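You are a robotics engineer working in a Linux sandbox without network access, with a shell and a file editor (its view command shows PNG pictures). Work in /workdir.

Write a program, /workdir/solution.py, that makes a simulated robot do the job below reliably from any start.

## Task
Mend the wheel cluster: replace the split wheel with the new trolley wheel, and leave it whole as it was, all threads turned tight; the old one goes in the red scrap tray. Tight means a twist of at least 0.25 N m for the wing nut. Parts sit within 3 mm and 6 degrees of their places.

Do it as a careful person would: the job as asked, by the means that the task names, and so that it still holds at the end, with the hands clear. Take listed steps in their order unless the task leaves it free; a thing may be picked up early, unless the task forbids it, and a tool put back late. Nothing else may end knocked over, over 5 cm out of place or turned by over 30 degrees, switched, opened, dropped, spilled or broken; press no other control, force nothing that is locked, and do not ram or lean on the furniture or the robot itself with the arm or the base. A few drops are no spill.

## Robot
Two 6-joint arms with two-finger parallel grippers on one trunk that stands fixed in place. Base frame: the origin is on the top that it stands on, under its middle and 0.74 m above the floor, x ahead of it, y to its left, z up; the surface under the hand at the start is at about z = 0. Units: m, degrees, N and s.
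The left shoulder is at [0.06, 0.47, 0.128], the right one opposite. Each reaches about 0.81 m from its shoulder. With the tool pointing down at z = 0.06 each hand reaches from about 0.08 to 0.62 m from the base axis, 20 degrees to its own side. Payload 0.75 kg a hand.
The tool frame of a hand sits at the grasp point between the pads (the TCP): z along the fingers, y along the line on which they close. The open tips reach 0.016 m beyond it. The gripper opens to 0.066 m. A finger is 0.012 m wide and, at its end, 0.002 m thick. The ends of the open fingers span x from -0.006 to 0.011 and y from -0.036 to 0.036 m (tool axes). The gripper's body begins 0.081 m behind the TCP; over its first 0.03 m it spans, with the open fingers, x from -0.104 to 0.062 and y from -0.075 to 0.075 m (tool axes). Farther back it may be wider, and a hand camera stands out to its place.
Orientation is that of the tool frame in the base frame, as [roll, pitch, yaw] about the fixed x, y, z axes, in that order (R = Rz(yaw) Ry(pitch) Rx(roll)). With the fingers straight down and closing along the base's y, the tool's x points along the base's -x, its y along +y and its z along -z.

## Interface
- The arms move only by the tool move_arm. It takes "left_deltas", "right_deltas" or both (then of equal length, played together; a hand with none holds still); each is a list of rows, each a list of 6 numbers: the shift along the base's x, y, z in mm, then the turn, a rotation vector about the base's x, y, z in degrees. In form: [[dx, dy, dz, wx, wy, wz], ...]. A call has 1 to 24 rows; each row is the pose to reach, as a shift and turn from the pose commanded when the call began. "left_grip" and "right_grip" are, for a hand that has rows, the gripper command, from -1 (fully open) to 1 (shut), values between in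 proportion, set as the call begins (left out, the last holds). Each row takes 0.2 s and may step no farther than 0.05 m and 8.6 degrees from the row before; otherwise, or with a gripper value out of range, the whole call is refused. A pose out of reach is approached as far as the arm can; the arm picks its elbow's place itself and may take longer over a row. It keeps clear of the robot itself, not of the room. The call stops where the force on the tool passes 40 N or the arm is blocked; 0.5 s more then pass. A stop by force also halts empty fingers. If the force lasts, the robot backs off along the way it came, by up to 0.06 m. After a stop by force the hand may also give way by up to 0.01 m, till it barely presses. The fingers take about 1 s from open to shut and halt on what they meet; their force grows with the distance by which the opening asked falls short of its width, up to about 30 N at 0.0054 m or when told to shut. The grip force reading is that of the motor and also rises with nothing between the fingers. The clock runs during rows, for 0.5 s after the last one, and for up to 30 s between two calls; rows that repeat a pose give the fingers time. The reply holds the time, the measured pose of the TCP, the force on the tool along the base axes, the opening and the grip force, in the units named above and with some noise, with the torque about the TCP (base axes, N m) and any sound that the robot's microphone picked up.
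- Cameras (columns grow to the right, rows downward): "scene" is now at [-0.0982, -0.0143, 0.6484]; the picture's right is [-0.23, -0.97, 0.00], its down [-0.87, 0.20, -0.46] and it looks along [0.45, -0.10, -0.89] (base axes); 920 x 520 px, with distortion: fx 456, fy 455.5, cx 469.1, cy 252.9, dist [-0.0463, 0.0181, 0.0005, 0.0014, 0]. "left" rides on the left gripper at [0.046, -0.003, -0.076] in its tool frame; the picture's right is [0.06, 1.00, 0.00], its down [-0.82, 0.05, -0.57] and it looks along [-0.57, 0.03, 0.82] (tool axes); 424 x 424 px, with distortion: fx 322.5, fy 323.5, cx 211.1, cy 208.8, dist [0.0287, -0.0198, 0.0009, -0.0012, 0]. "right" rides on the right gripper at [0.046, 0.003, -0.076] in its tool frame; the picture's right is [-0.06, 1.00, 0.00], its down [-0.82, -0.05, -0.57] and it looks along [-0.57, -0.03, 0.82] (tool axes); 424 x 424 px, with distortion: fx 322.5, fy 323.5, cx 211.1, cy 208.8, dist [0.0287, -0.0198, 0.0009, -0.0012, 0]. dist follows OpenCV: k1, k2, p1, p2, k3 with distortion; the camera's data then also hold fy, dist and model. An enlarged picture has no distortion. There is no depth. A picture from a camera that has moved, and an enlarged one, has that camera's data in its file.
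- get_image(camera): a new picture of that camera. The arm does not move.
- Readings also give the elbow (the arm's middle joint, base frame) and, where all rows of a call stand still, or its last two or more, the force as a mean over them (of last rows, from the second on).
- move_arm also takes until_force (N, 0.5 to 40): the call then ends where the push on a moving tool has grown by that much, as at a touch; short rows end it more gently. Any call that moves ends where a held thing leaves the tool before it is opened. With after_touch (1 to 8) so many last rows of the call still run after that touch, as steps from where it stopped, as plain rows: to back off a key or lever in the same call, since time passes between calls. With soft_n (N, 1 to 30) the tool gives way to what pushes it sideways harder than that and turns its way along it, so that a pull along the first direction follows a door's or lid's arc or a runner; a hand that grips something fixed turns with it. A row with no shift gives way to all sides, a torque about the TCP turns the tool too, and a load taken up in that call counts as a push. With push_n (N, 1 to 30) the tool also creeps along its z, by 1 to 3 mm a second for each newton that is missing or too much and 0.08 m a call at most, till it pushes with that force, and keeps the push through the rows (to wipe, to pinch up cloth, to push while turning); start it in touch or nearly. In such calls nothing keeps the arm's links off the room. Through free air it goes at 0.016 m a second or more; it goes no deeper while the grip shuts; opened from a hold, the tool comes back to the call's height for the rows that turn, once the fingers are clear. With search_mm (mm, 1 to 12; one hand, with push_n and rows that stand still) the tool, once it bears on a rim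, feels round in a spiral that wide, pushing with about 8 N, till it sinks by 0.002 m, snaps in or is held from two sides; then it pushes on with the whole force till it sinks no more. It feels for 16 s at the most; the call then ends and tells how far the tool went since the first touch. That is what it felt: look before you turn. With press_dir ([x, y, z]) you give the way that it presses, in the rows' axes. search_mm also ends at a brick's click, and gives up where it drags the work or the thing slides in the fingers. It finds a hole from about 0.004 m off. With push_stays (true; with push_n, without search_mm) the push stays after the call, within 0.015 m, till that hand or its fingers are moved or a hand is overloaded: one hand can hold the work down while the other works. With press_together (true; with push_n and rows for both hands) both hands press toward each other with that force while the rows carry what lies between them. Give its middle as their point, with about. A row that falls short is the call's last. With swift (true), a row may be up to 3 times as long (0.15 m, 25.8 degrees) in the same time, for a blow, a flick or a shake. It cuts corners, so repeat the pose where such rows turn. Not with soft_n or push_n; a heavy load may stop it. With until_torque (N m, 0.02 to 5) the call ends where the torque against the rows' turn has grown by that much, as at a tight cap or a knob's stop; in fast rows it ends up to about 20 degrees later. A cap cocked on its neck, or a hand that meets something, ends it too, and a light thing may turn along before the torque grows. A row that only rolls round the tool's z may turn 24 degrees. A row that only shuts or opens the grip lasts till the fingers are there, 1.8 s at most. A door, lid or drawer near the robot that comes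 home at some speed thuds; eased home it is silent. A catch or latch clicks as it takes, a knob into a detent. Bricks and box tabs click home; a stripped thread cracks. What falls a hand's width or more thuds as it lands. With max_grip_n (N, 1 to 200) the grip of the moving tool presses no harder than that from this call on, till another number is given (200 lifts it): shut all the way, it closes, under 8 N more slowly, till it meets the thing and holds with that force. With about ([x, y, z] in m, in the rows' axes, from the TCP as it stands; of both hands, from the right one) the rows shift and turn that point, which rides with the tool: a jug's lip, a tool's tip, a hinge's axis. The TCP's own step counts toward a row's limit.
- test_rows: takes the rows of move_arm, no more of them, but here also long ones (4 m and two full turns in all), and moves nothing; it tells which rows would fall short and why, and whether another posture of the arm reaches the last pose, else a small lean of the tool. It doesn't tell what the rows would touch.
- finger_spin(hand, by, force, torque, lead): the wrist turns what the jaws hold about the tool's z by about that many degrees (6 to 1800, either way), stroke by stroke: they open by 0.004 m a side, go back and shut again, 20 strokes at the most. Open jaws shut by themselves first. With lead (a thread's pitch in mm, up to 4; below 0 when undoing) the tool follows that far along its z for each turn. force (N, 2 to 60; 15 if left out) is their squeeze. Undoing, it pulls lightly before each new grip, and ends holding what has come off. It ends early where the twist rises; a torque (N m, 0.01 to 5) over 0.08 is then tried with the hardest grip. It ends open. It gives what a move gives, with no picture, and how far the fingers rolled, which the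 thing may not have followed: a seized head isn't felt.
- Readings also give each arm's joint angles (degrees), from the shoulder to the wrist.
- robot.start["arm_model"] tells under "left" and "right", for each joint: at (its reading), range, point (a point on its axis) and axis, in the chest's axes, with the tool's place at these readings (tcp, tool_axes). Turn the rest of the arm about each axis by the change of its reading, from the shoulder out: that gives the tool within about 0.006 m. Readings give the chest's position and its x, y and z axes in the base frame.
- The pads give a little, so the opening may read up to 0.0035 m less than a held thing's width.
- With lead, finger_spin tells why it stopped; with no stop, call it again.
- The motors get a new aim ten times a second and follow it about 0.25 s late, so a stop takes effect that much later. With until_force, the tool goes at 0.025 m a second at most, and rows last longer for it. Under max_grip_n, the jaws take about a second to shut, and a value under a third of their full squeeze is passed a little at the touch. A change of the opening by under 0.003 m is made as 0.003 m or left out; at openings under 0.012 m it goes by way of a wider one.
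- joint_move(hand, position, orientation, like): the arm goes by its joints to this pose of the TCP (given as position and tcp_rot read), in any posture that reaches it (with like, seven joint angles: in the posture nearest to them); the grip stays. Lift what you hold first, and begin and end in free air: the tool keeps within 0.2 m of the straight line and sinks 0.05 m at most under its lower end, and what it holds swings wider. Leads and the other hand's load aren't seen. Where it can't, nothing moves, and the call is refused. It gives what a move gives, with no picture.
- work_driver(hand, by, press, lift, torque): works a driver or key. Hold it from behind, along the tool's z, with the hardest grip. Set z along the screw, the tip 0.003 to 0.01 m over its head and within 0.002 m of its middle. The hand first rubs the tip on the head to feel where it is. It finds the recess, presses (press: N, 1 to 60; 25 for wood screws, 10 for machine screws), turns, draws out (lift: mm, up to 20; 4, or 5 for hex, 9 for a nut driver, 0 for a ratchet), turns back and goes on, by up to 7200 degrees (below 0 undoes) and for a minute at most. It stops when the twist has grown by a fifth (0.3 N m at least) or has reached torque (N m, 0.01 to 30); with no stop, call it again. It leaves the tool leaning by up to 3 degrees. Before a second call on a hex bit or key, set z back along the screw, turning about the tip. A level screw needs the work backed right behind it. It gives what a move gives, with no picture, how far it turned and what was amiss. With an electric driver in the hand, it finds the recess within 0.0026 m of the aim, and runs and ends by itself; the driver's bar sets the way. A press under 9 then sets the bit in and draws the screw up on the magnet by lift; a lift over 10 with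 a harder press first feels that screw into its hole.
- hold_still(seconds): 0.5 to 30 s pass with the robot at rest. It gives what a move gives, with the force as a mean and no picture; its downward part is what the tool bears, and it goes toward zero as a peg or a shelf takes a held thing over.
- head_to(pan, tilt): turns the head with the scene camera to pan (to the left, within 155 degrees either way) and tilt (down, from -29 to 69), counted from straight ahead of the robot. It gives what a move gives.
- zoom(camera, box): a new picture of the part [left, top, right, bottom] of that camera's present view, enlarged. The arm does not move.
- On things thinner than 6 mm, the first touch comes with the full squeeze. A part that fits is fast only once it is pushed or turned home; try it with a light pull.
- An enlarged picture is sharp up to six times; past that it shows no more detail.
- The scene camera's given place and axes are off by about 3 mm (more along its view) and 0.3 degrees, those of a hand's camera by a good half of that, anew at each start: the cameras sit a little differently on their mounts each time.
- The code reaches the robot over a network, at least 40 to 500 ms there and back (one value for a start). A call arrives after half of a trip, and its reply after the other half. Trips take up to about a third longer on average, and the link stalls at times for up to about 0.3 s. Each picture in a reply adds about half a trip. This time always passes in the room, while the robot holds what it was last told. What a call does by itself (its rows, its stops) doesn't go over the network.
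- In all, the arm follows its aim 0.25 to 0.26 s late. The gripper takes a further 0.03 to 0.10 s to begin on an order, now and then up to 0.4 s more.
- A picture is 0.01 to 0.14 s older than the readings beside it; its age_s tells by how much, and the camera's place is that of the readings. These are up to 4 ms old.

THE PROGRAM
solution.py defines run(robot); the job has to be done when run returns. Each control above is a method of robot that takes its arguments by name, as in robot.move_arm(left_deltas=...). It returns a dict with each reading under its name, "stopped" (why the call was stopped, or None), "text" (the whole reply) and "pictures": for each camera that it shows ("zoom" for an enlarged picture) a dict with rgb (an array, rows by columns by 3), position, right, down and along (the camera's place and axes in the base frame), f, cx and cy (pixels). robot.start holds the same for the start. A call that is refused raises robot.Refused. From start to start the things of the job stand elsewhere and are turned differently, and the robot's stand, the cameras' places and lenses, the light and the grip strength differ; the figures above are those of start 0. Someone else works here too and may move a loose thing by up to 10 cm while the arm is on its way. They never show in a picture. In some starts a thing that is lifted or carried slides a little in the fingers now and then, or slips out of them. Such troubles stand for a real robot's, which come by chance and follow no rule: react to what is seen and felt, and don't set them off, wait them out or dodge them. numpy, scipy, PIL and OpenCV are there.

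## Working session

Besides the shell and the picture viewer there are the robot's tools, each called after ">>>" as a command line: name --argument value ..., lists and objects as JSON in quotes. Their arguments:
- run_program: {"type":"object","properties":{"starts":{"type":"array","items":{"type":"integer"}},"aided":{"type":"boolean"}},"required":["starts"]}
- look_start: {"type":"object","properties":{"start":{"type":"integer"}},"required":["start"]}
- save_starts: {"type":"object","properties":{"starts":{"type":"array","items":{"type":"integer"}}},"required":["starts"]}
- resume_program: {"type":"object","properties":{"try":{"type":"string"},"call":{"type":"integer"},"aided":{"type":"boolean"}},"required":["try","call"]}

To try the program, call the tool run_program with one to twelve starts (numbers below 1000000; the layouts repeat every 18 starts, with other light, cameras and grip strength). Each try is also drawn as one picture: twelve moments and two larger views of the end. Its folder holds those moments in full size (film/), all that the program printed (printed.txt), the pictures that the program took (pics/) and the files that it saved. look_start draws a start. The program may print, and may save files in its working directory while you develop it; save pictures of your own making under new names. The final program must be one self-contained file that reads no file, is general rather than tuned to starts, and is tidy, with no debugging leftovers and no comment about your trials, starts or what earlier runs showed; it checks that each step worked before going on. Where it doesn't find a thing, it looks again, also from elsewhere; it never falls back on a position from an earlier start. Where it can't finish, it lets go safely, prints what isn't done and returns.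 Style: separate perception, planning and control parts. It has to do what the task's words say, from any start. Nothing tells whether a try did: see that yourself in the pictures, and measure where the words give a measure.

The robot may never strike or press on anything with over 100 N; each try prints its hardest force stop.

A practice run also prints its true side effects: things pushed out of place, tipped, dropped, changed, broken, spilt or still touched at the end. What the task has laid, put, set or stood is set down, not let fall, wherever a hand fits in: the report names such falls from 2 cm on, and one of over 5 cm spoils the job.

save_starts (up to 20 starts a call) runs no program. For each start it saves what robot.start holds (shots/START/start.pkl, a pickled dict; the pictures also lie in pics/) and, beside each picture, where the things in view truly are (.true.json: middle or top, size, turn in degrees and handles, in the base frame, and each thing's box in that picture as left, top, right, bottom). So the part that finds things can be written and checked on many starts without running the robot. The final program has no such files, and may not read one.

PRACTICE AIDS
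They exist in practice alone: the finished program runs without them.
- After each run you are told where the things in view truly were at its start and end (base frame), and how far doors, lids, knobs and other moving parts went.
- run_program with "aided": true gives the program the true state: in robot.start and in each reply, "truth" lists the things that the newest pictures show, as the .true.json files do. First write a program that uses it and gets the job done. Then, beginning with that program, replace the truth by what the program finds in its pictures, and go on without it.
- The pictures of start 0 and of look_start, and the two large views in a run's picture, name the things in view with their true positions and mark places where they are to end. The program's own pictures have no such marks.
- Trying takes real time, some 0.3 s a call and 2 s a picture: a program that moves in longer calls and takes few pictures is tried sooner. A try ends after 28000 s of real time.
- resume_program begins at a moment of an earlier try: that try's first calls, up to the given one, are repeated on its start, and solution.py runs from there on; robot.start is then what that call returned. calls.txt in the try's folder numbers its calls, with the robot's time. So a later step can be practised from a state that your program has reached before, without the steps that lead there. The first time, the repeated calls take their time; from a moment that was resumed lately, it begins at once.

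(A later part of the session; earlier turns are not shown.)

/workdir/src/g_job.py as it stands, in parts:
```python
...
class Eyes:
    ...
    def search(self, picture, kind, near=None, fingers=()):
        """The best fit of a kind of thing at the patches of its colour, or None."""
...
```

>>> run_program --starts '[3006,3007,3008,3009,3010,3011,3012,3013,3014,3015,3016,3017]'

```text
start 3006: the program ran to its end; ended at 1372 s after 712 calls; force stops 0; side effects: none; picture: runs/040_start3006/film.png
truly, at the start (base frame, m): trolley wheel middle [0.27, 0.013, 0.047], turned -90.0 degrees; trolley wheel middle [0.27, 0.117, 0.047], turned -90.0 degrees; trolley wheel middle [0.184, -0.106, 0.014], turned 33.0 degrees; star plate middle [0.225, 0.065, 0.073], turned -90.0 degrees; wing nut middle [0.27, 0.013, 0.075], turned -90.0 degrees; wing nut middle [0.27, 0.117, 0.075], turned -90.0 degrees; wing nut middle [0.18, 0.065, 0.075], turned -90.0 degrees; split wheel middle [0.18, 0.065, 0.047], turned -90.0 degrees; red scrap tray top [0.181, -0.294, 0.004], turned -98.0 degrees; wheel cluster leaflet middle [0.459, -0.04, 0.133], turned -99.0 degrees; scrap tray middle [0.181, -0.294, 0.015], turned -98.0 degrees
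truly, at the end (base frame, m): trolley wheel middle [0.27, 0.013, 0.047], turned -90.0 degrees; trolley wheel middle [0.27, 0.117, 0.047], turned -90.0 degrees; trolley wheel middle [0.18, 0.065, 0.047], turned 47.0 degrees; star plate middle [0.225, 0.066, 0.072], turned -90.0 degrees; wing nut middle [0.27, 0.013, 0.075], turned -81.0 degrees; wing nut middle [0.27, 0.117, 0.075], turned -69.0 degrees; wing nut middle [0.18, 0.065, 0.075], turned -102.0 degrees; split wheel middle [0.183, -0.296, 0.018], turned -105.0 degrees; red scrap tray top [0.182, -0.294, 0.004], turned -98.0 degrees; scrap tray middle [0.182, -0.294, 0.015], turned -98.0 degrees
Done: find the parts.
Done: take off wing nut 1.
Done: take off wing nut 2.
Done: take off wing nut 3.
Done: take off the star plate.
Done: put the split wheel in the scrap tray.
Done: fit the new wheel.
Done: put the star plate back.
Done: tighten wing nut 1.
Done: tighten wing nut 2.
Done: tighten wing nut 3.

start 3007: the program ran to its end; ended at 1508 s after 768 calls; force stops 0; side effects: none; picture: runs/040_start3007/film.png
truly, at the start (base frame, m): trolley wheel middle [0.27, 0.013, 0.047], turned -90.0 degrees; trolley wheel middle [0.27, 0.117, 0.047], turned -90.0 degrees; trolley wheel middle [0.144, -0.064, 0.014], turned 43.0 degrees; star plate middle [0.225, 0.065, 0.073], turned -90.0 degrees; wing nut middle [0.27, 0.013, 0.075], turned -90.0 degrees; wing nut middle [0.27, 0.117, 0.075], turned -90.0 degrees; wing nut middle [0.18, 0.065, 0.075], turned -90.0 degrees; split wheel middle [0.18, 0.065, 0.047], turned -90.0 degrees; red scrap tray top [0.118, -0.275, 0.004], turned -56.0 degrees; wheel cluster leaflet middle [0.532, 0.138, 0.133], turned -84.0 degrees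; scrap tray middle [0.118, -0.275, 0.015], turned -56.0 degrees
truly, at the end (base frame, m): trolley wheel middle [0.27, 0.013, 0.047], turned -90.0 degrees; trolley wheel middle [0.27, 0.117, 0.047], turned -90.0 degrees; trolley wheel middle [0.18, 0.065, 0.047], turned 58.0 degrees; star plate middle [0.225, 0.065, 0.072], turned -90.0 degrees; wing nut middle [0.27, 0.013, 0.075], turned 68.0 degrees; wing nut middle [0.27, 0.117, 0.075], turned 61.0 degrees; wing nut middle [0.18, 0.065, 0.075], turned -120.0 degrees; split wheel middle [0.118, -0.277, 0.018], turned -86.0 degrees; red scrap tray top [0.118, -0.275, 0.004], turned -56.0 degrees; scrap tray middle [0.118, -0.275, 0.015], turned -56.0 degrees
Done: find the parts.
Done: take off wing nut 1.
Done: take off wing nut 2.
Done: take off wing nut 3.
  star plate: stopped in row 5 (left hand): the held thing left the tool; the commanded pose is now the measured one
Done: take off the star plate.
Done: put the split wheel in the scrap tray.
Done: fit the new wheel.
Done: put the star plate back.
Done: tighten wing nut 1.
Done: tighten wing nut 2.
Done: tighten wing nut 3.

start 3008: the program ran to its end; ended at 1561 s after 775 calls; force stops 0; side effects: none; picture: runs/040_start3008/film.png
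truly, at the start (base frame, m): trolley wheel middle [0.27, 0.013, 0.047], turned -90.0 degrees; trolley wheel middle [0.27, 0.117, 0.047], turned -90.0 degrees; trolley wheel middle [0.095, -0.04, 0.014], turned -9.0 degrees; star plate middle [0.225, 0.065, 0.073], turned -90.0 degrees; wing nut middle [0.27, 0.013, 0.075], turned -90.0 degrees; wing nut middle [0.27, 0.117, 0.075], turned -90.0 degrees; wing nut middle [0.18, 0.065, 0.075], turned -90.0 degrees; split wheel middle [0.18, 0.065, 0.047], turned -90.0 degrees; red scrap tray top [0.253, -0.275, 0.004], turned 47.0 degrees; wheel cluster leaflet middle [0.471, 0.016, 0.133], turned -86.0 degrees; scrap tray middle [0.253, -0.275, 0.015], turned 47.0 degrees
truly, at the end (base frame, m): trolley wheel middle [0.27, 0.013, 0.047], turned -90.0 degrees; trolley wheel middle [0.27, 0.117, 0.047], turned -90.0 degrees; trolley wheel middle [0.18, 0.065, 0.047], turned 6.0 degrees; star plate middle [0.225, 0.065, 0.072], turned -90.0 degrees; wing nut middle [0.27, 0.013, 0.075], turned -26.0 degrees; wing nut middle [0.27, 0.117, 0.075], turned -77.0 degrees; wing nut middle [0.18, 0.065, 0.075], turned -121.0 degrees; split wheel middle [0.253, -0.276, 0.018], turned -120.0 degrees; red scrap tray top [0.253, -0.275, 0.004], turned 47.0 degrees; scrap tray middle [0.253, -0.275, 0.015], turned 47.0 degrees
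Done: find the parts.
Done: take off wing nut 1.
Done: take off wing nut 2.
Done: take off wing nut 3.
Done: take off the star plate.
Done: put the split wheel in the scrap tray.
Done: fit the new wheel.
Done: put the star plate back.
Done: tighten wing nut 1.
  wing nut 2: it is not where it was
Done: tighten wing nut 2.
Done: tighten wing nut 3.

start 3009: the program ran to its end; ended at 1654 s after 796 calls; force stops 0; side effects: none; picture: runs/040_start3009/film.png
truly, at the start (base frame, m): trolley wheel middle [0.27, 0.013, 0.047], turned -90.0 degrees; trolley wheel middle [0.27, 0.117, 0.047], turned -90.0 degrees; trolley wheel middle [0.153, -0.103, 0.014], turned 59.0 degrees; star plate middle [0.225, 0.065, 0.073], turned -90.0 degrees; wing nut middle [0.27, 0.013, 0.075], turned -90.0 degrees; wing nut middle [0.27, 0.117, 0.075], turned -90.0 degrees; wing nut middle [0.18, 0.065, 0.075], turned -90.0 degrees; split wheel middle [0.18, 0.065, 0.047], turned -90.0 degrees; red scrap tray top [0.314, -0.264, 0.004], turned -107.0 degrees; wheel cluster leaflet middle [0.461, 0.19, 0.133], turned -75.0 degrees; scrap tray middle [0.314, -0.264, 0.015], turned -107.0 degrees
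truly, at the end (base frame, m): trolley wheel middle [0.27, 0.013, 0.047], turned -90.0 degrees; trolley wheel middle [0.27, 0.117, 0.047], turned -90.0 degrees; trolley wheel middle [0.18, 0.065, 0.047], turned 74.0 degrees; star plate middle [0.225, 0.066, 0.072], turned -90.0 degrees; wing nut middle [0.27, 0.013, 0.075], turned -68.0 degrees; wing nut middle [0.27, 0.117, 0.075], turned -85.0 degrees; wing nut middle [0.18, 0.065, 0.075], turned -101.0 degrees; split wheel middle [0.314, -0.266, 0.018], turned -124.0 degrees; red scrap tray top [0.315, -0.264, 0.004], turned -107.0 degrees; scrap tray middle [0.315, -0.264, 0.015], turned -107.0 degrees; wheel cluster leaflet middle [0.461, 0.19, 0.133], turned -75.0 degrees
Done: find the parts.
Done: take off wing nut 1.
Done: take off wing nut 2.
Done: take off wing nut 3.
Done: take off the star plate.
Done: put the split wheel in the scrap tray.
Done: fit the new wheel.
Done: put the star plate back.
Done: tighten wing nut 1.
Done: tighten wing nut 2.
Done: tighten wing nut 3.

start 3010: the program ran to its end; ended at 1700 s after 818 calls; force stops 0; side effects: none; picture: runs/040_start3010/film.png
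truly, at the start (base frame, m): trolley wheel middle [0.27, 0.013, 0.047], turned -90.0 degrees; trolley wheel middle [0.27, 0.117, 0.047], turned -90.0 degrees; trolley wheel middle [0.105, 0.011, 0.014], turned 21.0 degrees; star plate middle [0.225, 0.065, 0.073], turned -90.0 degrees; wing nut middle [0.27, 0.013, 0.075], turned -90.0 degrees; wing nut middle [0.27, 0.117, 0.075], turned -90.0 degrees; wing nut middle [0.18, 0.065, 0.075], turned -90.0 degrees; split wheel middle [0.18, 0.065, 0.047], turned -90.0 degrees; red scrap tray top [0.3, -0.268, 0.004], turned -113.0 degrees; wheel cluster leaflet middle [0.465, 0.1, 0.133], turned -76.0 degrees; scrap tray middle [0.3, -0.268, 0.015], turned -113.0 degrees
truly, at the end (base frame, m): trolley wheel middle [0.27, 0.013, 0.047], turned -90.0 degrees; trolley wheel middle [0.27, 0.117, 0.047], turned -90.0 degrees; trolley wheel middle [0.18, 0.064, 0.047], turned 36.0 degrees; star plate middle [0.225, 0.065, 0.072], turned -90.0 degrees; wing nut middle [0.27, 0.013, 0.075], turned -41.0 degrees; wing nut middle [0.27, 0.117, 0.075], turned -87.0 degrees; wing nut middle [0.18, 0.065, 0.075], turned -103.0 degrees; split wheel middle [0.3, -0.268, 0.018], turned -119.0 degrees; red scrap tray top [0.3, -0.268, 0.004], turned -113.0 degrees; scrap tray middle [0.3, -0.268, 0.015], turned -113.0 degrees
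Done: find the parts.
Done: take off wing nut 1.
Done: take off wing nut 2.
Done: take off wing nut 3.
Done: take off the star plate.
Done: put the split wheel in the scrap tray.
Done: fit the new wheel.
Done: put the star plate back.
Done: tighten wing nut 1.
Done: tighten wing nut 2.
Done: tighten wing nut 3.

start 3011: the program ran to its end; ended at 1741 s after 745 calls; force stops 0; side effects: none; picture: runs/040_start3011/film.png
truly, at the start (base frame, m): trolley wheel middle [0.27, 0.013, 0.047], turned -90.0 degrees; trolley wheel middle [0.27, 0.117, 0.047], turned -90.0 degrees; trolley wheel middle [0.294, -0.148, 0.014], turned 174.0 degrees; star plate middle [0.225, 0.065, 0.073], turned -90.0 degrees; wing nut middle [0.27, 0.013, 0.075], turned -90.0 degrees; wing nut middle [0.27, 0.117, 0.075], turned -90.0 degrees; wing nut middle [0.18, 0.065, 0.075], turned -90.0 degrees; split wheel middle [0.18, 0.065, 0.047], turned -90.0 degrees; red scrap tray top [0.239, -0.31, 0.004], turned -115.0 degrees; wheel cluster leaflet middle [0.5, 0.01, 0.133], turned -94.0 degrees; scrap tray middle [0.239, -0.31, 0.015], turned -115.0 degrees
truly, at the end (base frame, m): trolley wheel middle [0.27, 0.013, 0.047], turned -90.0 degrees; trolley wheel middle [0.27, 0.117, 0.047], turned -90.0 degrees; trolley wheel middle [0.18, 0.065, 0.047], turned -171.0 degrees; star plate middle [0.225, 0.065, 0.072], turned -90.0 degrees; wing nut middle [0.27, 0.013, 0.075], turned -116.0 degrees; wing nut middle [0.27, 0.117, 0.075], turned 46.0 degrees; wing nut middle [0.18, 0.065, 0.075], turned -102.0 degrees; split wheel middle [0.238, -0.311, 0.018], turned -120.0 degrees; red scrap tray top [0.239, -0.31, 0.004], turned -115.0 degrees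; scrap tray middle [0.239, -0.31, 0.015], turned -115.0 degrees
Done: find the parts.
Done: take off wing nut 1.
Done: take off wing nut 2.
Done: take off wing nut 3.
Done: take off the star plate.
Done: put the split wheel in the scrap tray.
Done: fit the new wheel.
Done: put the star plate back.
Done: tighten wing nut 1.
Done: tighten wing nut 2.
Done: tighten wing nut 3.

start 3012: the program ran to its end; ended at 1431 s after 725 calls; force stops 0; side effects: none; picture: runs/040_start3012/film.png
truly, at the start (base frame, m): trolley wheel middle [0.27, 0.013, 0.047], turned -90.0 degrees; trolley wheel middle [0.27, 0.117, 0.047], turned -90.0 degrees; trolley wheel middle [0.185, -0.141, 0.014], turned 123.0 degrees; star plate middle [0.225, 0.065, 0.073], turned -90.0 degrees; wing nut middle [0.27, 0.013, 0.075], turned -90.0 degrees; wing nut middle [0.27, 0.117, 0.075], turned -90.0 degrees; wing nut middle [0.18, 0.065, 0.075], turned -90.0 degrees; split wheel middle [0.18, 0.065, 0.047], turned -90.0 degrees; red scrap tray top [0.304, -0.303, 0.004], turned -90.0 degrees; scrap tray middle [0.304, -0.303, 0.015], turned -90.0 degrees; wheel cluster leaflet middle [0.561, 0.029, 0.133], turned -89.0 degrees
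truly, at the end (base frame, m): trolley wheel middle [0.27, 0.013, 0.047], turned -90.0 degrees; trolley wheel middle [0.27, 0.117, 0.047], turned -90.0 degrees; trolley wheel middle [0.18, 0.064, 0.047], turned 123.0 degrees; star plate middle [0.225, 0.065, 0.072], turned -90.0 degrees; wing nut middle [0.27, 0.013, 0.075], turned -43.0 degrees; wing nut middle [0.27, 0.117, 0.075], turned -106.0 degrees; wing nut middle [0.18, 0.065, 0.075], turned -96.0 degrees; split wheel middle [0.304, -0.304, 0.018], turned -135.0 degrees; red scrap tray top [0.305, -0.302, 0.004], turned -90.0 degrees; scrap tray middle [0.305, -0.302, 0.015], turned -90.0 degrees
Done: find the parts.
Done: take off wing nut 1.
Done: take off wing nut 2.
Done: take off wing nut 3.
Done: take off the star plate.
Done: put the split wheel in the scrap tray.
Done: fit the new wheel.
  star plate: it is not where it was
Done: put the star plate back.
Done: tighten wing nut 1.
Done: tighten wing nut 2.
Done: tighten wing nut 3.

start 3013: the program ran to its end; ended at 1399 s after 747 calls; force stops 0; side effects: none; picture: runs/040_start3013/film.png
truly, at the start (base frame, m): trolley wheel middle [0.27, 0.013, 0.047], turned -90.0 degrees; trolley wheel middle [0.27, 0.117, 0.047], turned -90.0 degrees; trolley wheel middle [0.151, -0.101, 0.014], turned -89.0 degrees; star plate middle [0.225, 0.065, 0.073], turned -90.0 degrees; wing nut middle [0.27, 0.013, 0.075], turned -90.0 degrees; wing nut middle [0.27, 0.117, 0.075], turned -90.0 degrees; wing nut middle [0.18, 0.065, 0.075], turned -90.0 degrees; split wheel middle [0.18, 0.065, 0.047], turned -90.0 degrees; red scrap tray top [0.184, -0.282, 0.004], turned -99.0 degrees; wheel cluster leaflet middle [0.499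, -0.036, 0.133], turned -109.0 degrees; scrap tray middle [0.184, -0.282, 0.015], turned -99.0 degrees
truly, at the end (base frame, m): trolley wheel middle [0.27, 0.013, 0.047], turned -90.0 degrees; trolley wheel middle [0.27, 0.117, 0.047], turned -90.0 degrees; trolley wheel middle [0.18, 0.065, 0.047], turned -74.0 degrees; star plate middle [0.225, 0.066, 0.072], turned -90.0 degrees; wing nut middle [0.27, 0.013, 0.075], turned 66.0 degrees; wing nut middle [0.27, 0.117, 0.075], turned -102.0 degrees; wing nut middle [0.18, 0.065, 0.075], turned -113.0 degrees; split wheel middle [0.184, -0.283, 0.018], turned -105.0 degrees; red scrap tray top [0.184, -0.282, 0.004], turned -99.0 degrees; scrap tray middle [0.184, -0.282, 0.015], turned -99.0 degrees
Done: find the parts.
Done: take off wing nut 1.
Done: take off wing nut 2.
Done: take off wing nut 3.
Done: take off the star plate.
Done: put the split wheel in the scrap tray.
Done: fit the new wheel.
Done: put the star plate back.
Done: tighten wing nut 1.
Done: tighten wing nut 2.
Done: tighten wing nut 3.

start 3014: the program ran to its end; ended at 1578 s after 753 calls; force stops 0; side effects: none; picture: runs/040_start3014/film.png
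truly, at the start (base frame, m): trolley wheel middle [0.27, 0.013, 0.047], turned -90.0 degrees; trolley wheel middle [0.27, 0.117, 0.047], turned -90.0 degrees; trolley wheel middle [0.12, 0.086, 0.014], turned -116.0 degrees; star plate middle [0.225, 0.065, 0.073], turned -90.0 degrees; wing nut middle [0.27, 0.013, 0.075], turned -90.0 degrees; wing nut middle [0.27, 0.117, 0.075], turned -90.0 degrees; wing nut middle [0.18, 0.065, 0.075], turned -90.0 degrees; split wheel middle [0.18, 0.065, 0.047], turned -90.0 degrees; red scrap tray top [0.112, -0.21, 0.004], turned -66.0 degrees; wheel cluster leaflet middle [0.493, 0.083, 0.133], turned -107.0 degrees; scrap tray middle [0.112, -0.21, 0.015], turned -66.0 degrees
truly, at the end (base frame, m): trolley wheel middle [0.27, 0.013, 0.047], turned -90.0 degrees; trolley wheel middle [0.27, 0.117, 0.047], turned -90.0 degrees; trolley wheel middle [0.18, 0.065, 0.047], turned -101.0 degrees; star plate middle [0.224, 0.065, 0.072], turned -90.0 degrees; wing nut middle [0.27, 0.013, 0.075], turned -86.0 degrees; wing nut middle [0.27, 0.117, 0.075], turned 42.0 degrees; wing nut middle [0.18, 0.065, 0.075], turned -117.0 degrees; split wheel middle [0.113, -0.211, 0.018], turned -90.0 degrees; red scrap tray top [0.112, -0.21, 0.004], turned -66.0 degrees; scrap tray middle [0.112, -0.21, 0.015], turned -66.0 degrees
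Done: find the parts.
Done: take off wing nut 1.
Done: take off wing nut 2.
Done: take off wing nut 3.
Done: take off the star plate.
Done: put the split wheel in the scrap tray.
Done: fit the new wheel.
Done: put the star plate back.
Done: tighten wing nut 1.
Done: tighten wing nut 2.
Done: tighten wing nut 3.

start 3015: the program ran to its end; ended at 1589 s after 757 calls; force stops 0; side effects: none; picture: runs/040_start3015/film.png
truly, at the start (base frame, m): trolley wheel middle [0.27, 0.013, 0.047], turned -90.0 degrees; trolley wheel middle [0.27, 0.117, 0.047], turned -90.0 degrees; trolley wheel middle [0.296, -0.1, 0.014], turned 124.0 degrees; star plate middle [0.225, 0.065, 0.073], turned -90.0 degrees; wing nut middle [0.27, 0.013, 0.075], turned -90.0 degrees; wing nut middle [0.27, 0.117, 0.075], turned -90.0 degrees; wing nut middle [0.18, 0.065, 0.075], turned -90.0 degrees; split wheel middle [0.18, 0.065, 0.047], turned -90.0 degrees; red scrap tray top [0.146, -0.235, 0.004], turned -116.0 degrees; scrap tray middle [0.146, -0.235, 0.015], turned -116.0 degrees; wheel cluster leaflet middle [0.581, -0.042, 0.133], turned -90.0 degrees
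truly, at the end (base frame, m): trolley wheel middle [0.27, 0.013, 0.047], turned -90.0 degrees; trolley wheel middle [0.27, 0.117, 0.047], turned -90.0 degrees; trolley wheel middle [0.18, 0.065, 0.047], turned 154.0 degrees; star plate middle [0.225, 0.064, 0.072], turned -90.0 degrees; wing nut middle [0.27, 0.013, 0.075], turned -101.0 degrees; wing nut middle [0.27, 0.117, 0.075], turned -102.0 degrees; wing nut middle [0.18, 0.065, 0.075], turned -115.0 degrees; split wheel middle [0.147, -0.237, 0.018], turned -90.0 degrees; red scrap tray top [0.147, -0.235, 0.004], turned -116.0 degrees; scrap tray middle [0.147, -0.235, 0.015], turned -116.0 degrees
Done: find the parts.
Done: take off wing nut 1.
Done: take off wing nut 2.
Done: take off wing nut 3.
Done: take off the star plate.
Done: put the split wheel in the scrap tray.
Done: fit the new wheel.
Done: put the star plate back.
Done: tighten wing nut 1.
Done: tighten wing nut 2.
Done: tighten wing nut 3.

start 3016: the program ran to its end; ended at 1591 s after 746 calls; force stops 0; side effects: none; picture: runs/040_start3016/film.png
truly, at the start (base frame, m): trolley wheel middle [0.27, 0.013, 0.047], turned -90.0 degrees; trolley wheel middle [0.27, 0.117, 0.047], turned -90.0 degrees; trolley wheel middle [0.062, 0.105, 0.014], turned 7.0 degrees; star plate middle [0.225, 0.065, 0.073], turned -90.0 degrees; wing nut middle [0.27, 0.013, 0.075], turned -90.0 degrees; wing nut middle [0.27, 0.117, 0.075], turned -90.0 degrees; wing nut middle [0.18, 0.065, 0.075], turned -90.0 degrees; split wheel middle [0.18, 0.065, 0.047], turned -90.0 degrees; red scrap tray top [0.177, -0.153, 0.004], turned -77.0 degrees; wheel cluster leaflet middle [0.459, 0.019, 0.133], turned -89.0 degrees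; scrap tray middle [0.177, -0.153, 0.015], turned -77.0 degrees
truly, at the end (base frame, m): trolley wheel middle [0.27, 0.013, 0.047], turned -90.0 degrees; trolley wheel middle [0.27, 0.117, 0.047], turned -90.0 degrees; trolley wheel middle [0.18, 0.065, 0.047], turned 40.0 degrees; star plate middle [0.225, 0.064, 0.072], turned -90.0 degrees; wing nut middle [0.27, 0.013, 0.075], turned -38.0 degrees; wing nut middle [0.27, 0.117, 0.075], turned -103.0 degrees; wing nut middle [0.18, 0.065, 0.075], turned -118.0 degrees; split wheel middle [0.179, -0.153, 0.018], turned -90.0 degrees; red scrap tray top [0.177, -0.153, 0.004], turned -77.0 degrees; scrap tray middle [0.177, -0.153, 0.015], turned -77.0 degrees
Done: find the parts.
Done: take off wing nut 1.
Done: take off wing nut 2.
Done: take off wing nut 3.
Done: take off the star plate.
Done: put the split wheel in the scrap tray.
  new wheel: it is not where it was
Done: fit the new wheel.
Done: put the star plate back.
Done: tighten wing nut 1.
Done: tighten wing nut 2.
Done: tighten wing nut 3.

start 3017: the program ran to its end; ended at 1707 s after 755 calls; force stops 0; side effects: none; picture: runs/040_start3017/film.png
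truly, at the start (base frame, m): trolley wheel middle [0.32, -0.037, 0.047], turned -90.0 degrees; trolley wheel middle [0.32, 0.067, 0.047], turned -90.0 degrees; trolley wheel middle [0.113, -0.187, 0.014], turned 38.0 degrees; star plate middle [0.275, 0.015, 0.073], turned -90.0 degrees; wing nut middle [0.32, -0.037, 0.075], turned -90.0 degrees; wing nut middle [0.32, 0.067, 0.075], turned -90.0 degrees; wing nut middle [0.23, 0.015, 0.075], turned -90.0 degrees; split wheel middle [0.23, 0.015, 0.047], turned -90.0 degrees; red scrap tray top [0.321, -0.35, 0.004], turned -101.0 degrees; wheel cluster leaflet middle [0.533, -0.01, 0.133], turned -101.0 degrees; scrap tray middle [0.321, -0.35, 0.015], turned -101.0 degrees
truly, at the end (base frame, m): trolley wheel middle [0.32, -0.037, 0.047], turned -90.0 degrees; trolley wheel middle [0.32, 0.067, 0.047], turned -90.0 degrees; trolley wheel middle [0.23, 0.015, 0.047], turned 24.0 degrees; star plate middle [0.276, 0.015, 0.072], turned -90.0 degrees; wing nut middle [0.32, -0.037, 0.075], turned 34.0 degrees; wing nut middle [0.32, 0.067, 0.075], turned -91.0 degrees; wing nut middle [0.23, 0.015, 0.075], turned -114.0 degrees; split wheel middle [0.322, -0.35, 0.018], turned -135.0 degrees; red scrap tray top [0.321, -0.35, 0.004], turned -101.0 degrees; scrap tray middle [0.321, -0.35, 0.015], turned -101.0 degrees; small parcel middle [0.305, 0.78, 0.027], turned -93.0 degrees; small parcel middle [0.155, 0.78, 0.016], turned 88.0 degrees
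Done: find the parts.
Done: take off wing nut 1.
Done: take off wing nut 2.
Done: take off wing nut 3.
Done: take off the star plate.
Done: put the split wheel in the scrap tray.
Done: fit the new wheel.
Done: put the star plate back.
Done: tighten wing nut 1.
Done: tighten wing nut 2.
Done: tighten wing nut 3.
```

View /workdir/runs/040_start3007/film.png

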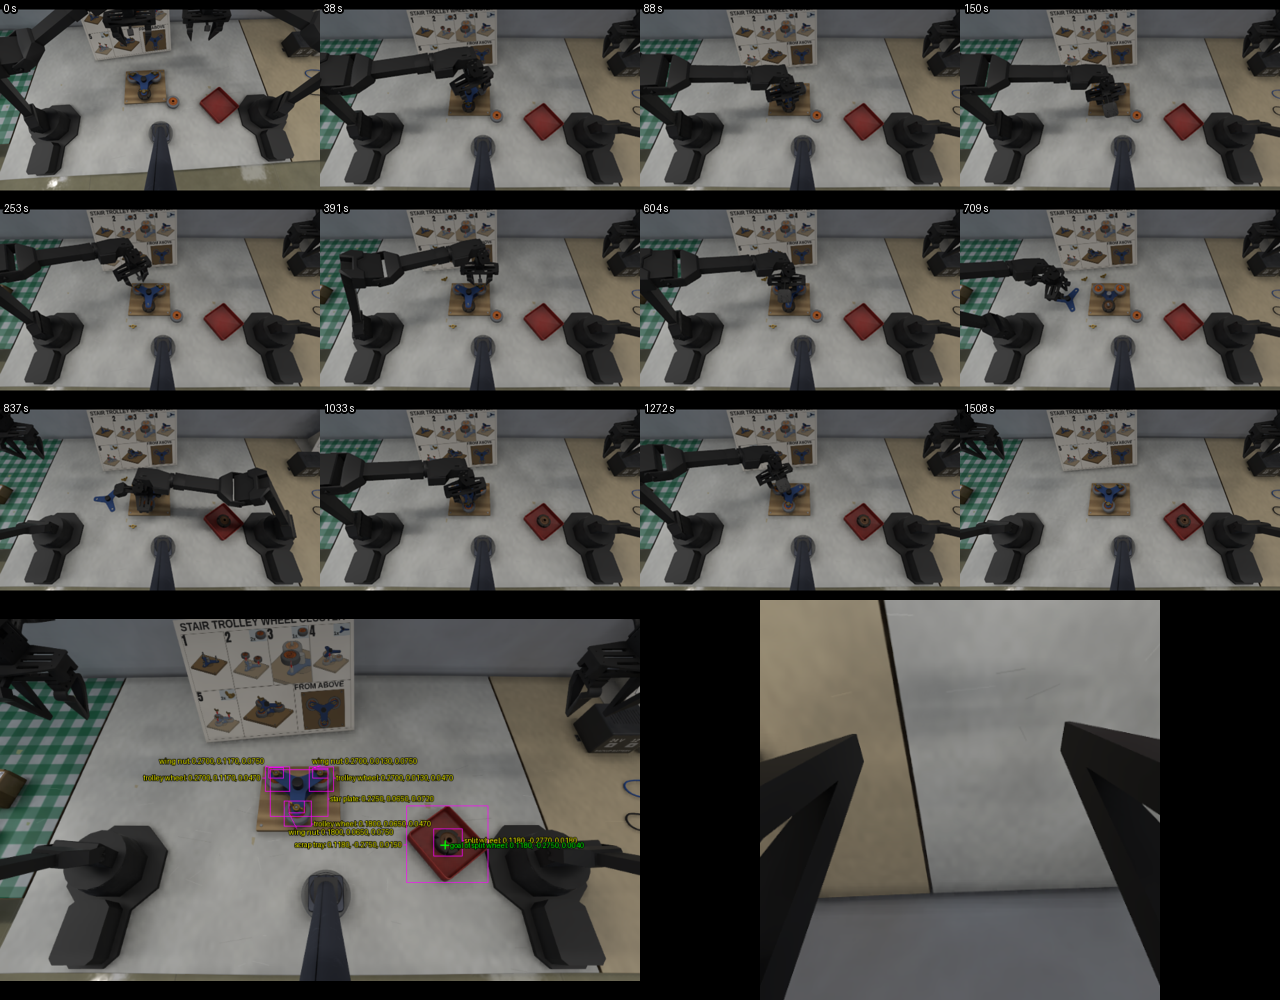

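```bash
cd /workdir; cat dev/ramp.py | head -30; python3 dev/ramp.py 039 | cut -c1-170 | head -45; tail -4 runs/040_start3007/calls.txt | cut -c1-250; grep -il "crack\|thud" runs/040_*/calls.txt runs/039_*/dbg.txt
```

```text
import re,sys,glob,numpy as np
for f in sorted(glob.glob(f'/workdir/runs/{sys.argv[1]}*/dbg.txt')):
    seq={}; 
    for l in open(f):
        m=re.search(r'turn \w+ wing nut (\d) .* M ([-\d.]+) open ([\d.]+) z ([\d.]+) .*yaw ([-\d.]+)',l)
        if m: seq.setdefault(m[1],[]).append((float(m[2]),float(m[5]),float(m[3]),float(m[4])))
    out=[]
    for k,s in seq.items():
        s=np.array(s); y=np.unwrap(s[-9:,1],period=180); M=s[-9:,0]; k=M>0.17
        k[:np.where(~k)[0].max()+1 if (~k).any() else 0]=False
        p=np.polyfit(y[-1]-y[k],M[k],1) if k.sum()>1 else [0,0]
        out.append('M%.2f n%d sl%.3f o%.1f z%.1f'%(p[1],k.sum(),p[0],s[-1,2],s[-1,3]))
    print(f.split('/')[3],' | '.join(out))
039_start2064 M0.55 n5 sl0.022 o35.1 z84.3 | M0.52 n5 sl0.022 o34.3 z83.5 | M0.54 n5 sl0.022 o35.1 z83.8
039_start2065 M0.53 n5 sl0.020 o35.0 z84.1 | M0.52 n6 sl0.018 o34.8 z83.2 | M0.54 n6 sl0.021 o34.8 z82.9
039_start2066 M0.54 n6 sl0.019 o34.8 z83.4 | M0.53 n5 sl0.022 o34.3 z83.5 | M0.52 n5 sl0.020 o34.8 z82.8
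039_start2067 M0.52 n5 sl0.019 o35.0 z83.7 | M0.53 n5 sl0.022 o35.0 z83.9 | M0.53 n5 sl0.021 o35.0 z84.1
039_start2068 M0.50 n8 sl0.016 o34.8 z83.3 | M0.45 n6 sl0.017 o36.3 z85.9 | M0.47 n9 sl0.015 o34.8 z82.7
039_start2069 M0.55 n6 sl0.020 o34.8 z83.3 | M0.53 n5 sl0.020 o34.8 z83.5 | M0.51 n5 sl0.018 o34.8 z83.9
039_start2070 M0.51 n5 sl0.021 o35.2 z83.9 | M0.52 n6 sl0.019 o34.8 z83.6 | M0.50 n7 sl0.019 o35.2 z83.2
039_start2071 M0.56 n6 sl0.020 o34.3 z83.2 | M0.53 n5 sl0.022 o34.7 z84.5 | M0.49 n6 sl0.020 o34.9 z82.9
039_start2072 M0.54 n4 sl0.026 o34.9 z84.1 | M0.51 n5 sl0.020 o34.9 z84.1 | M0.00 n0 sl0.000 o35.4 z83.8
039_start2073 M0.51 n5 sl0.017 o34.6 z83.5 | M0.55 n6 sl0.020 o35.0 z84.1 | M0.55 n9 sl0.049 o35.0 z83.0
039_start2074 M0.51 n4 sl0.021 o34.7 z83.9 | M0.54 n5 sl0.022 o35.0 z84.7 | M0.43 n7 sl0.014 o35.7 z85.2
039_start2075 M0.54 n5 sl0.026 o35.0 z83.1 | M0.51 n6 sl0.016 o34.7 z83.4 | M0.53 n6 sl0.021 o35.0 z82.6
765 1500.5 s move_arm
766 1500.6 s get_image
767 1506.6 s move_arm
768 1508.2 s move_arm
```

```bash
cd /workdir; grep -v "locate\|cluster " runs/039_start2072/dbg.txt | tail -36 | cut -c1-190; python3 - <<'EOF'
import re,glob,numpy as np
free=[]
for f in glob.glob('/workdir/runs/039*/dbg.txt'):
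    on=False
    for l in open(f):
        if '== tighten' in l: on=True
        m=re.search(r'turn \w+ wing nut \d .* M ([-\d.]+) open .*z ([\d.]+) F',l)
        if on and m and float(m[2])>86.5: free.append(float(m[1]))
print('free-running twist',len(free),np.percentile(free,[1,50,99]))
EOF
```

```text
 685 1545.5  screw_down wing nut 3
 687 1553.8   travel left (267.8 8.0 84.6 h-165.1 l0.0) 0.1 -> (267.3 7.9 117.6 h-165.0 l0.1)
 688 1553.8   track left wing nut 3 -> (267.8 8.1 66.1 h-165.5 l0.0)truth-est [ 0.4  0.6 -0.1] yaw 104.0 tilt 0
 689 1556.5   settle (267.8 8.1 109.6 h-165.5 l0.0) 0.0 -> [-0.3  0.8 -0. ]
 690 1559.2   settle (267.8 8.1 84.6 h-165.5 l0.0) -> [-0.3 -0.1  0.8]
 691 1560.7   shut  -> 34.8
 692 1561.9   turn left wing nut 3 70.5 -> False j6 70.0 M 0.02 open 34.8 z 83.5 F [ 3.3 -7.4  7.6] truth-est [ 0.4  0.6 -0. ] yaw 89.0 tilt 0
 693 1562.9   turn left wing nut 3 55.0 -> False j6 54.7 M 0.08 open 34.7 z 83.4 F [ 1.4 -5.8  0.4] truth-est [0.4 0.6 0. ] yaw 74.0 tilt 0
 694 1564.0   turn left wing nut 3 40.7 -> False j6 40.2 M 0.09 open 34.7 z 83.4 F [ 1.4 -7.1  1.6] truth-est [ 0.4  0.6 -0.9] yaw 59.0 tilt 0
 695 1565.0   turn left wing nut 3 26.6 -> False j6 26.3 M 0.06 open 34.7 z 83.3 F [ 2.3 -5.3  0.2] truth-est [ 0.4  0.6 -0.9] yaw 45.0 tilt 0
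 696 1566.1   turn left wing nut 3 12.5 -> False j6 11.9 M 0.07 open 34.7 z 83.3 F [-0.4 -2.8  0.4] truth-est [ 0.4  0.6 -0.8] yaw 31.0 tilt 0
 697 1567.2   turn left wing nut 3 -1.9 -> False j6 -2.1 M 0.08 open 34.7 z 83.4 F [ 2.8 -5.4 -0.9] truth-est [ 0.4  0.6 -0.8] yaw 17.0 tilt 0
 698 1568.2   turn left wing nut 3 -16.0 -> False j6 -16.3 M 0.10 open 34.7 z 83.3 F [ 0.3 -2.8  0.6] truth-est [ 0.4  0.6 -0.7] yaw 3.0 tilt 0
 699 1569.3   turn left wing nut 3 -29.6 -> False j6 -30.2 M 0.04 open 34.7 z 83.3 F [ 0.2 -1.9  0. ] truth-est [ 0.4  0.6 -0.7] yaw -11.0 tilt 0
 700 1570.3   turn left wing nut 3 -43.9 -> False j6 -44.2 M 0.05 open 34.7 z 83.2 F [ 2.3 -5.3 -0.7] truth-est [ 0.4  0.6 -0.6] yaw -25.0 tilt 0
 701 1571.4   turn left wing nut 3 -57.8 -> False j6 -58.1 M 0.02 open 34.7 z 83.2 F [ 3.1 -6.7  1.3] truth-est [ 0.4  0.6 -0.6] yaw -39.0 tilt 0
 702 1572.5   turn left wing nut 3 -71.7 -> False j6 -71.9 M 0.10 open 34.7 z 83.1 F [ 1.6 -6.   0. ] truth-est [ 0.4  0.6 -0.5] yaw -53.0 tilt 0
 703 1573.5   turn left wing nut 3 -85.3 -> False j6 -85.1 M 0.20 open 34.7 z 83.1 F [ 1.2 -5.5 -0.4] truth-est [ 0.4  0.6 -0.5] yaw -66.0 tilt 0
 704 1574.5   turn left wing nut 3 -94.1 -> False j6 -93.5 M 0.29 open 34.7 z 83.0 F [-0.2  0.3 -0.1] truth-est [ 0.4  0.6 -0.5] yaw -75.0 tilt 0
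 706 1578.4   travel left (269.4 8.4 83.2 h14.0 l0.3) 0.1 -> (270.2 7.0 115.3 h14.0 l0.5)
 706 1578.4  == tighten wing nut 3
 706 1578.4  screw_down wing nut 3
 708 1586.5   travel left (267.8 8.1 84.1 h-164.5 l0.0) 0.1 -> (267.6 9.6 115.5 h-164.4 l0.3)
 709 1586.5   track left wing nut 3 -> (267.8 8.1 65.5 h15.2 l0.0)truth-est [ 0.4  0.6 -0.5] yaw -75.0 tilt 0
 714 1595.6   settle (267.8 8.1 109.1 h-164.8 l0.0) 0.0 -> [-0.1  0.5 -0.1]
 715 1598.1   settle (267.8 8.1 84.1 h-164.8 l0.0) -> [ 0.  -0.2 -0.5]
 716 1599.5   shut  -> 36.2
 717 1600.6   turn left wing nut 3 77.6 -> False j6 78.8 M 0.45 open 36.2 z 84.4 F [-0.5  2.8  0.9] truth-est [ 0.4  0.6 -0.4] yaw -80.0 tilt 0
 718 1601.7   turn left wing nut 3 75.8 -> False j6 76.5 M 0.38 open 36.0 z 84.3 F [ 1.3 -4.9  1.2] truth-est [ 0.4  0.6 -0.4] yaw -81.0 tilt 0
 719 1602.8   turn left wing nut 3 73.5 -> False j6 74.7 M 0.47 open 35.8 z 84.2 F [-2.1  6.6  0.3] truth-est [ 0.4  0.6 -0.4] yaw -82.0 tilt 0
 720 1603.9   turn left wing nut 3 71.7 -> False j6 72.6 M 0.39 open 35.7 z 84.2 F [-3.8  6.2 -0.2] truth-est [ 0.4  0.6 -0.4] yaw -82.0 tilt 0
 721 1604.9   turn left wing nut 3 69.6 -> False j6 69.6 M 0.14 open 35.4 z 83.8 F [-1.7  3.8  0.3] truth-est [ 0.4  0.6 -0.4] yaw -83.0 tilt 0
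 723 1608.6   travel left (267.6 8.1 83.8 h178.0 l0.2) 0.1 -> (268.4 6.8 116.5 h177.9 l0.1)
 724 1608.6   track left wing nut 3 -> (268.1 8.1 65.4 h7.3 l0.0)truth-est [ 0.1  0.6 -0.4] yaw -83.0 tilt 0
 726 1617.2  travel left (270.0 460.0 290.0 h180.0 l0.0) -> (270.6 460.6 290.2 h-180.0 l0.3)
 726 1617.2  END real 1303 cpu 106
free-running twist 210 [0.   0.05 0.11]
```

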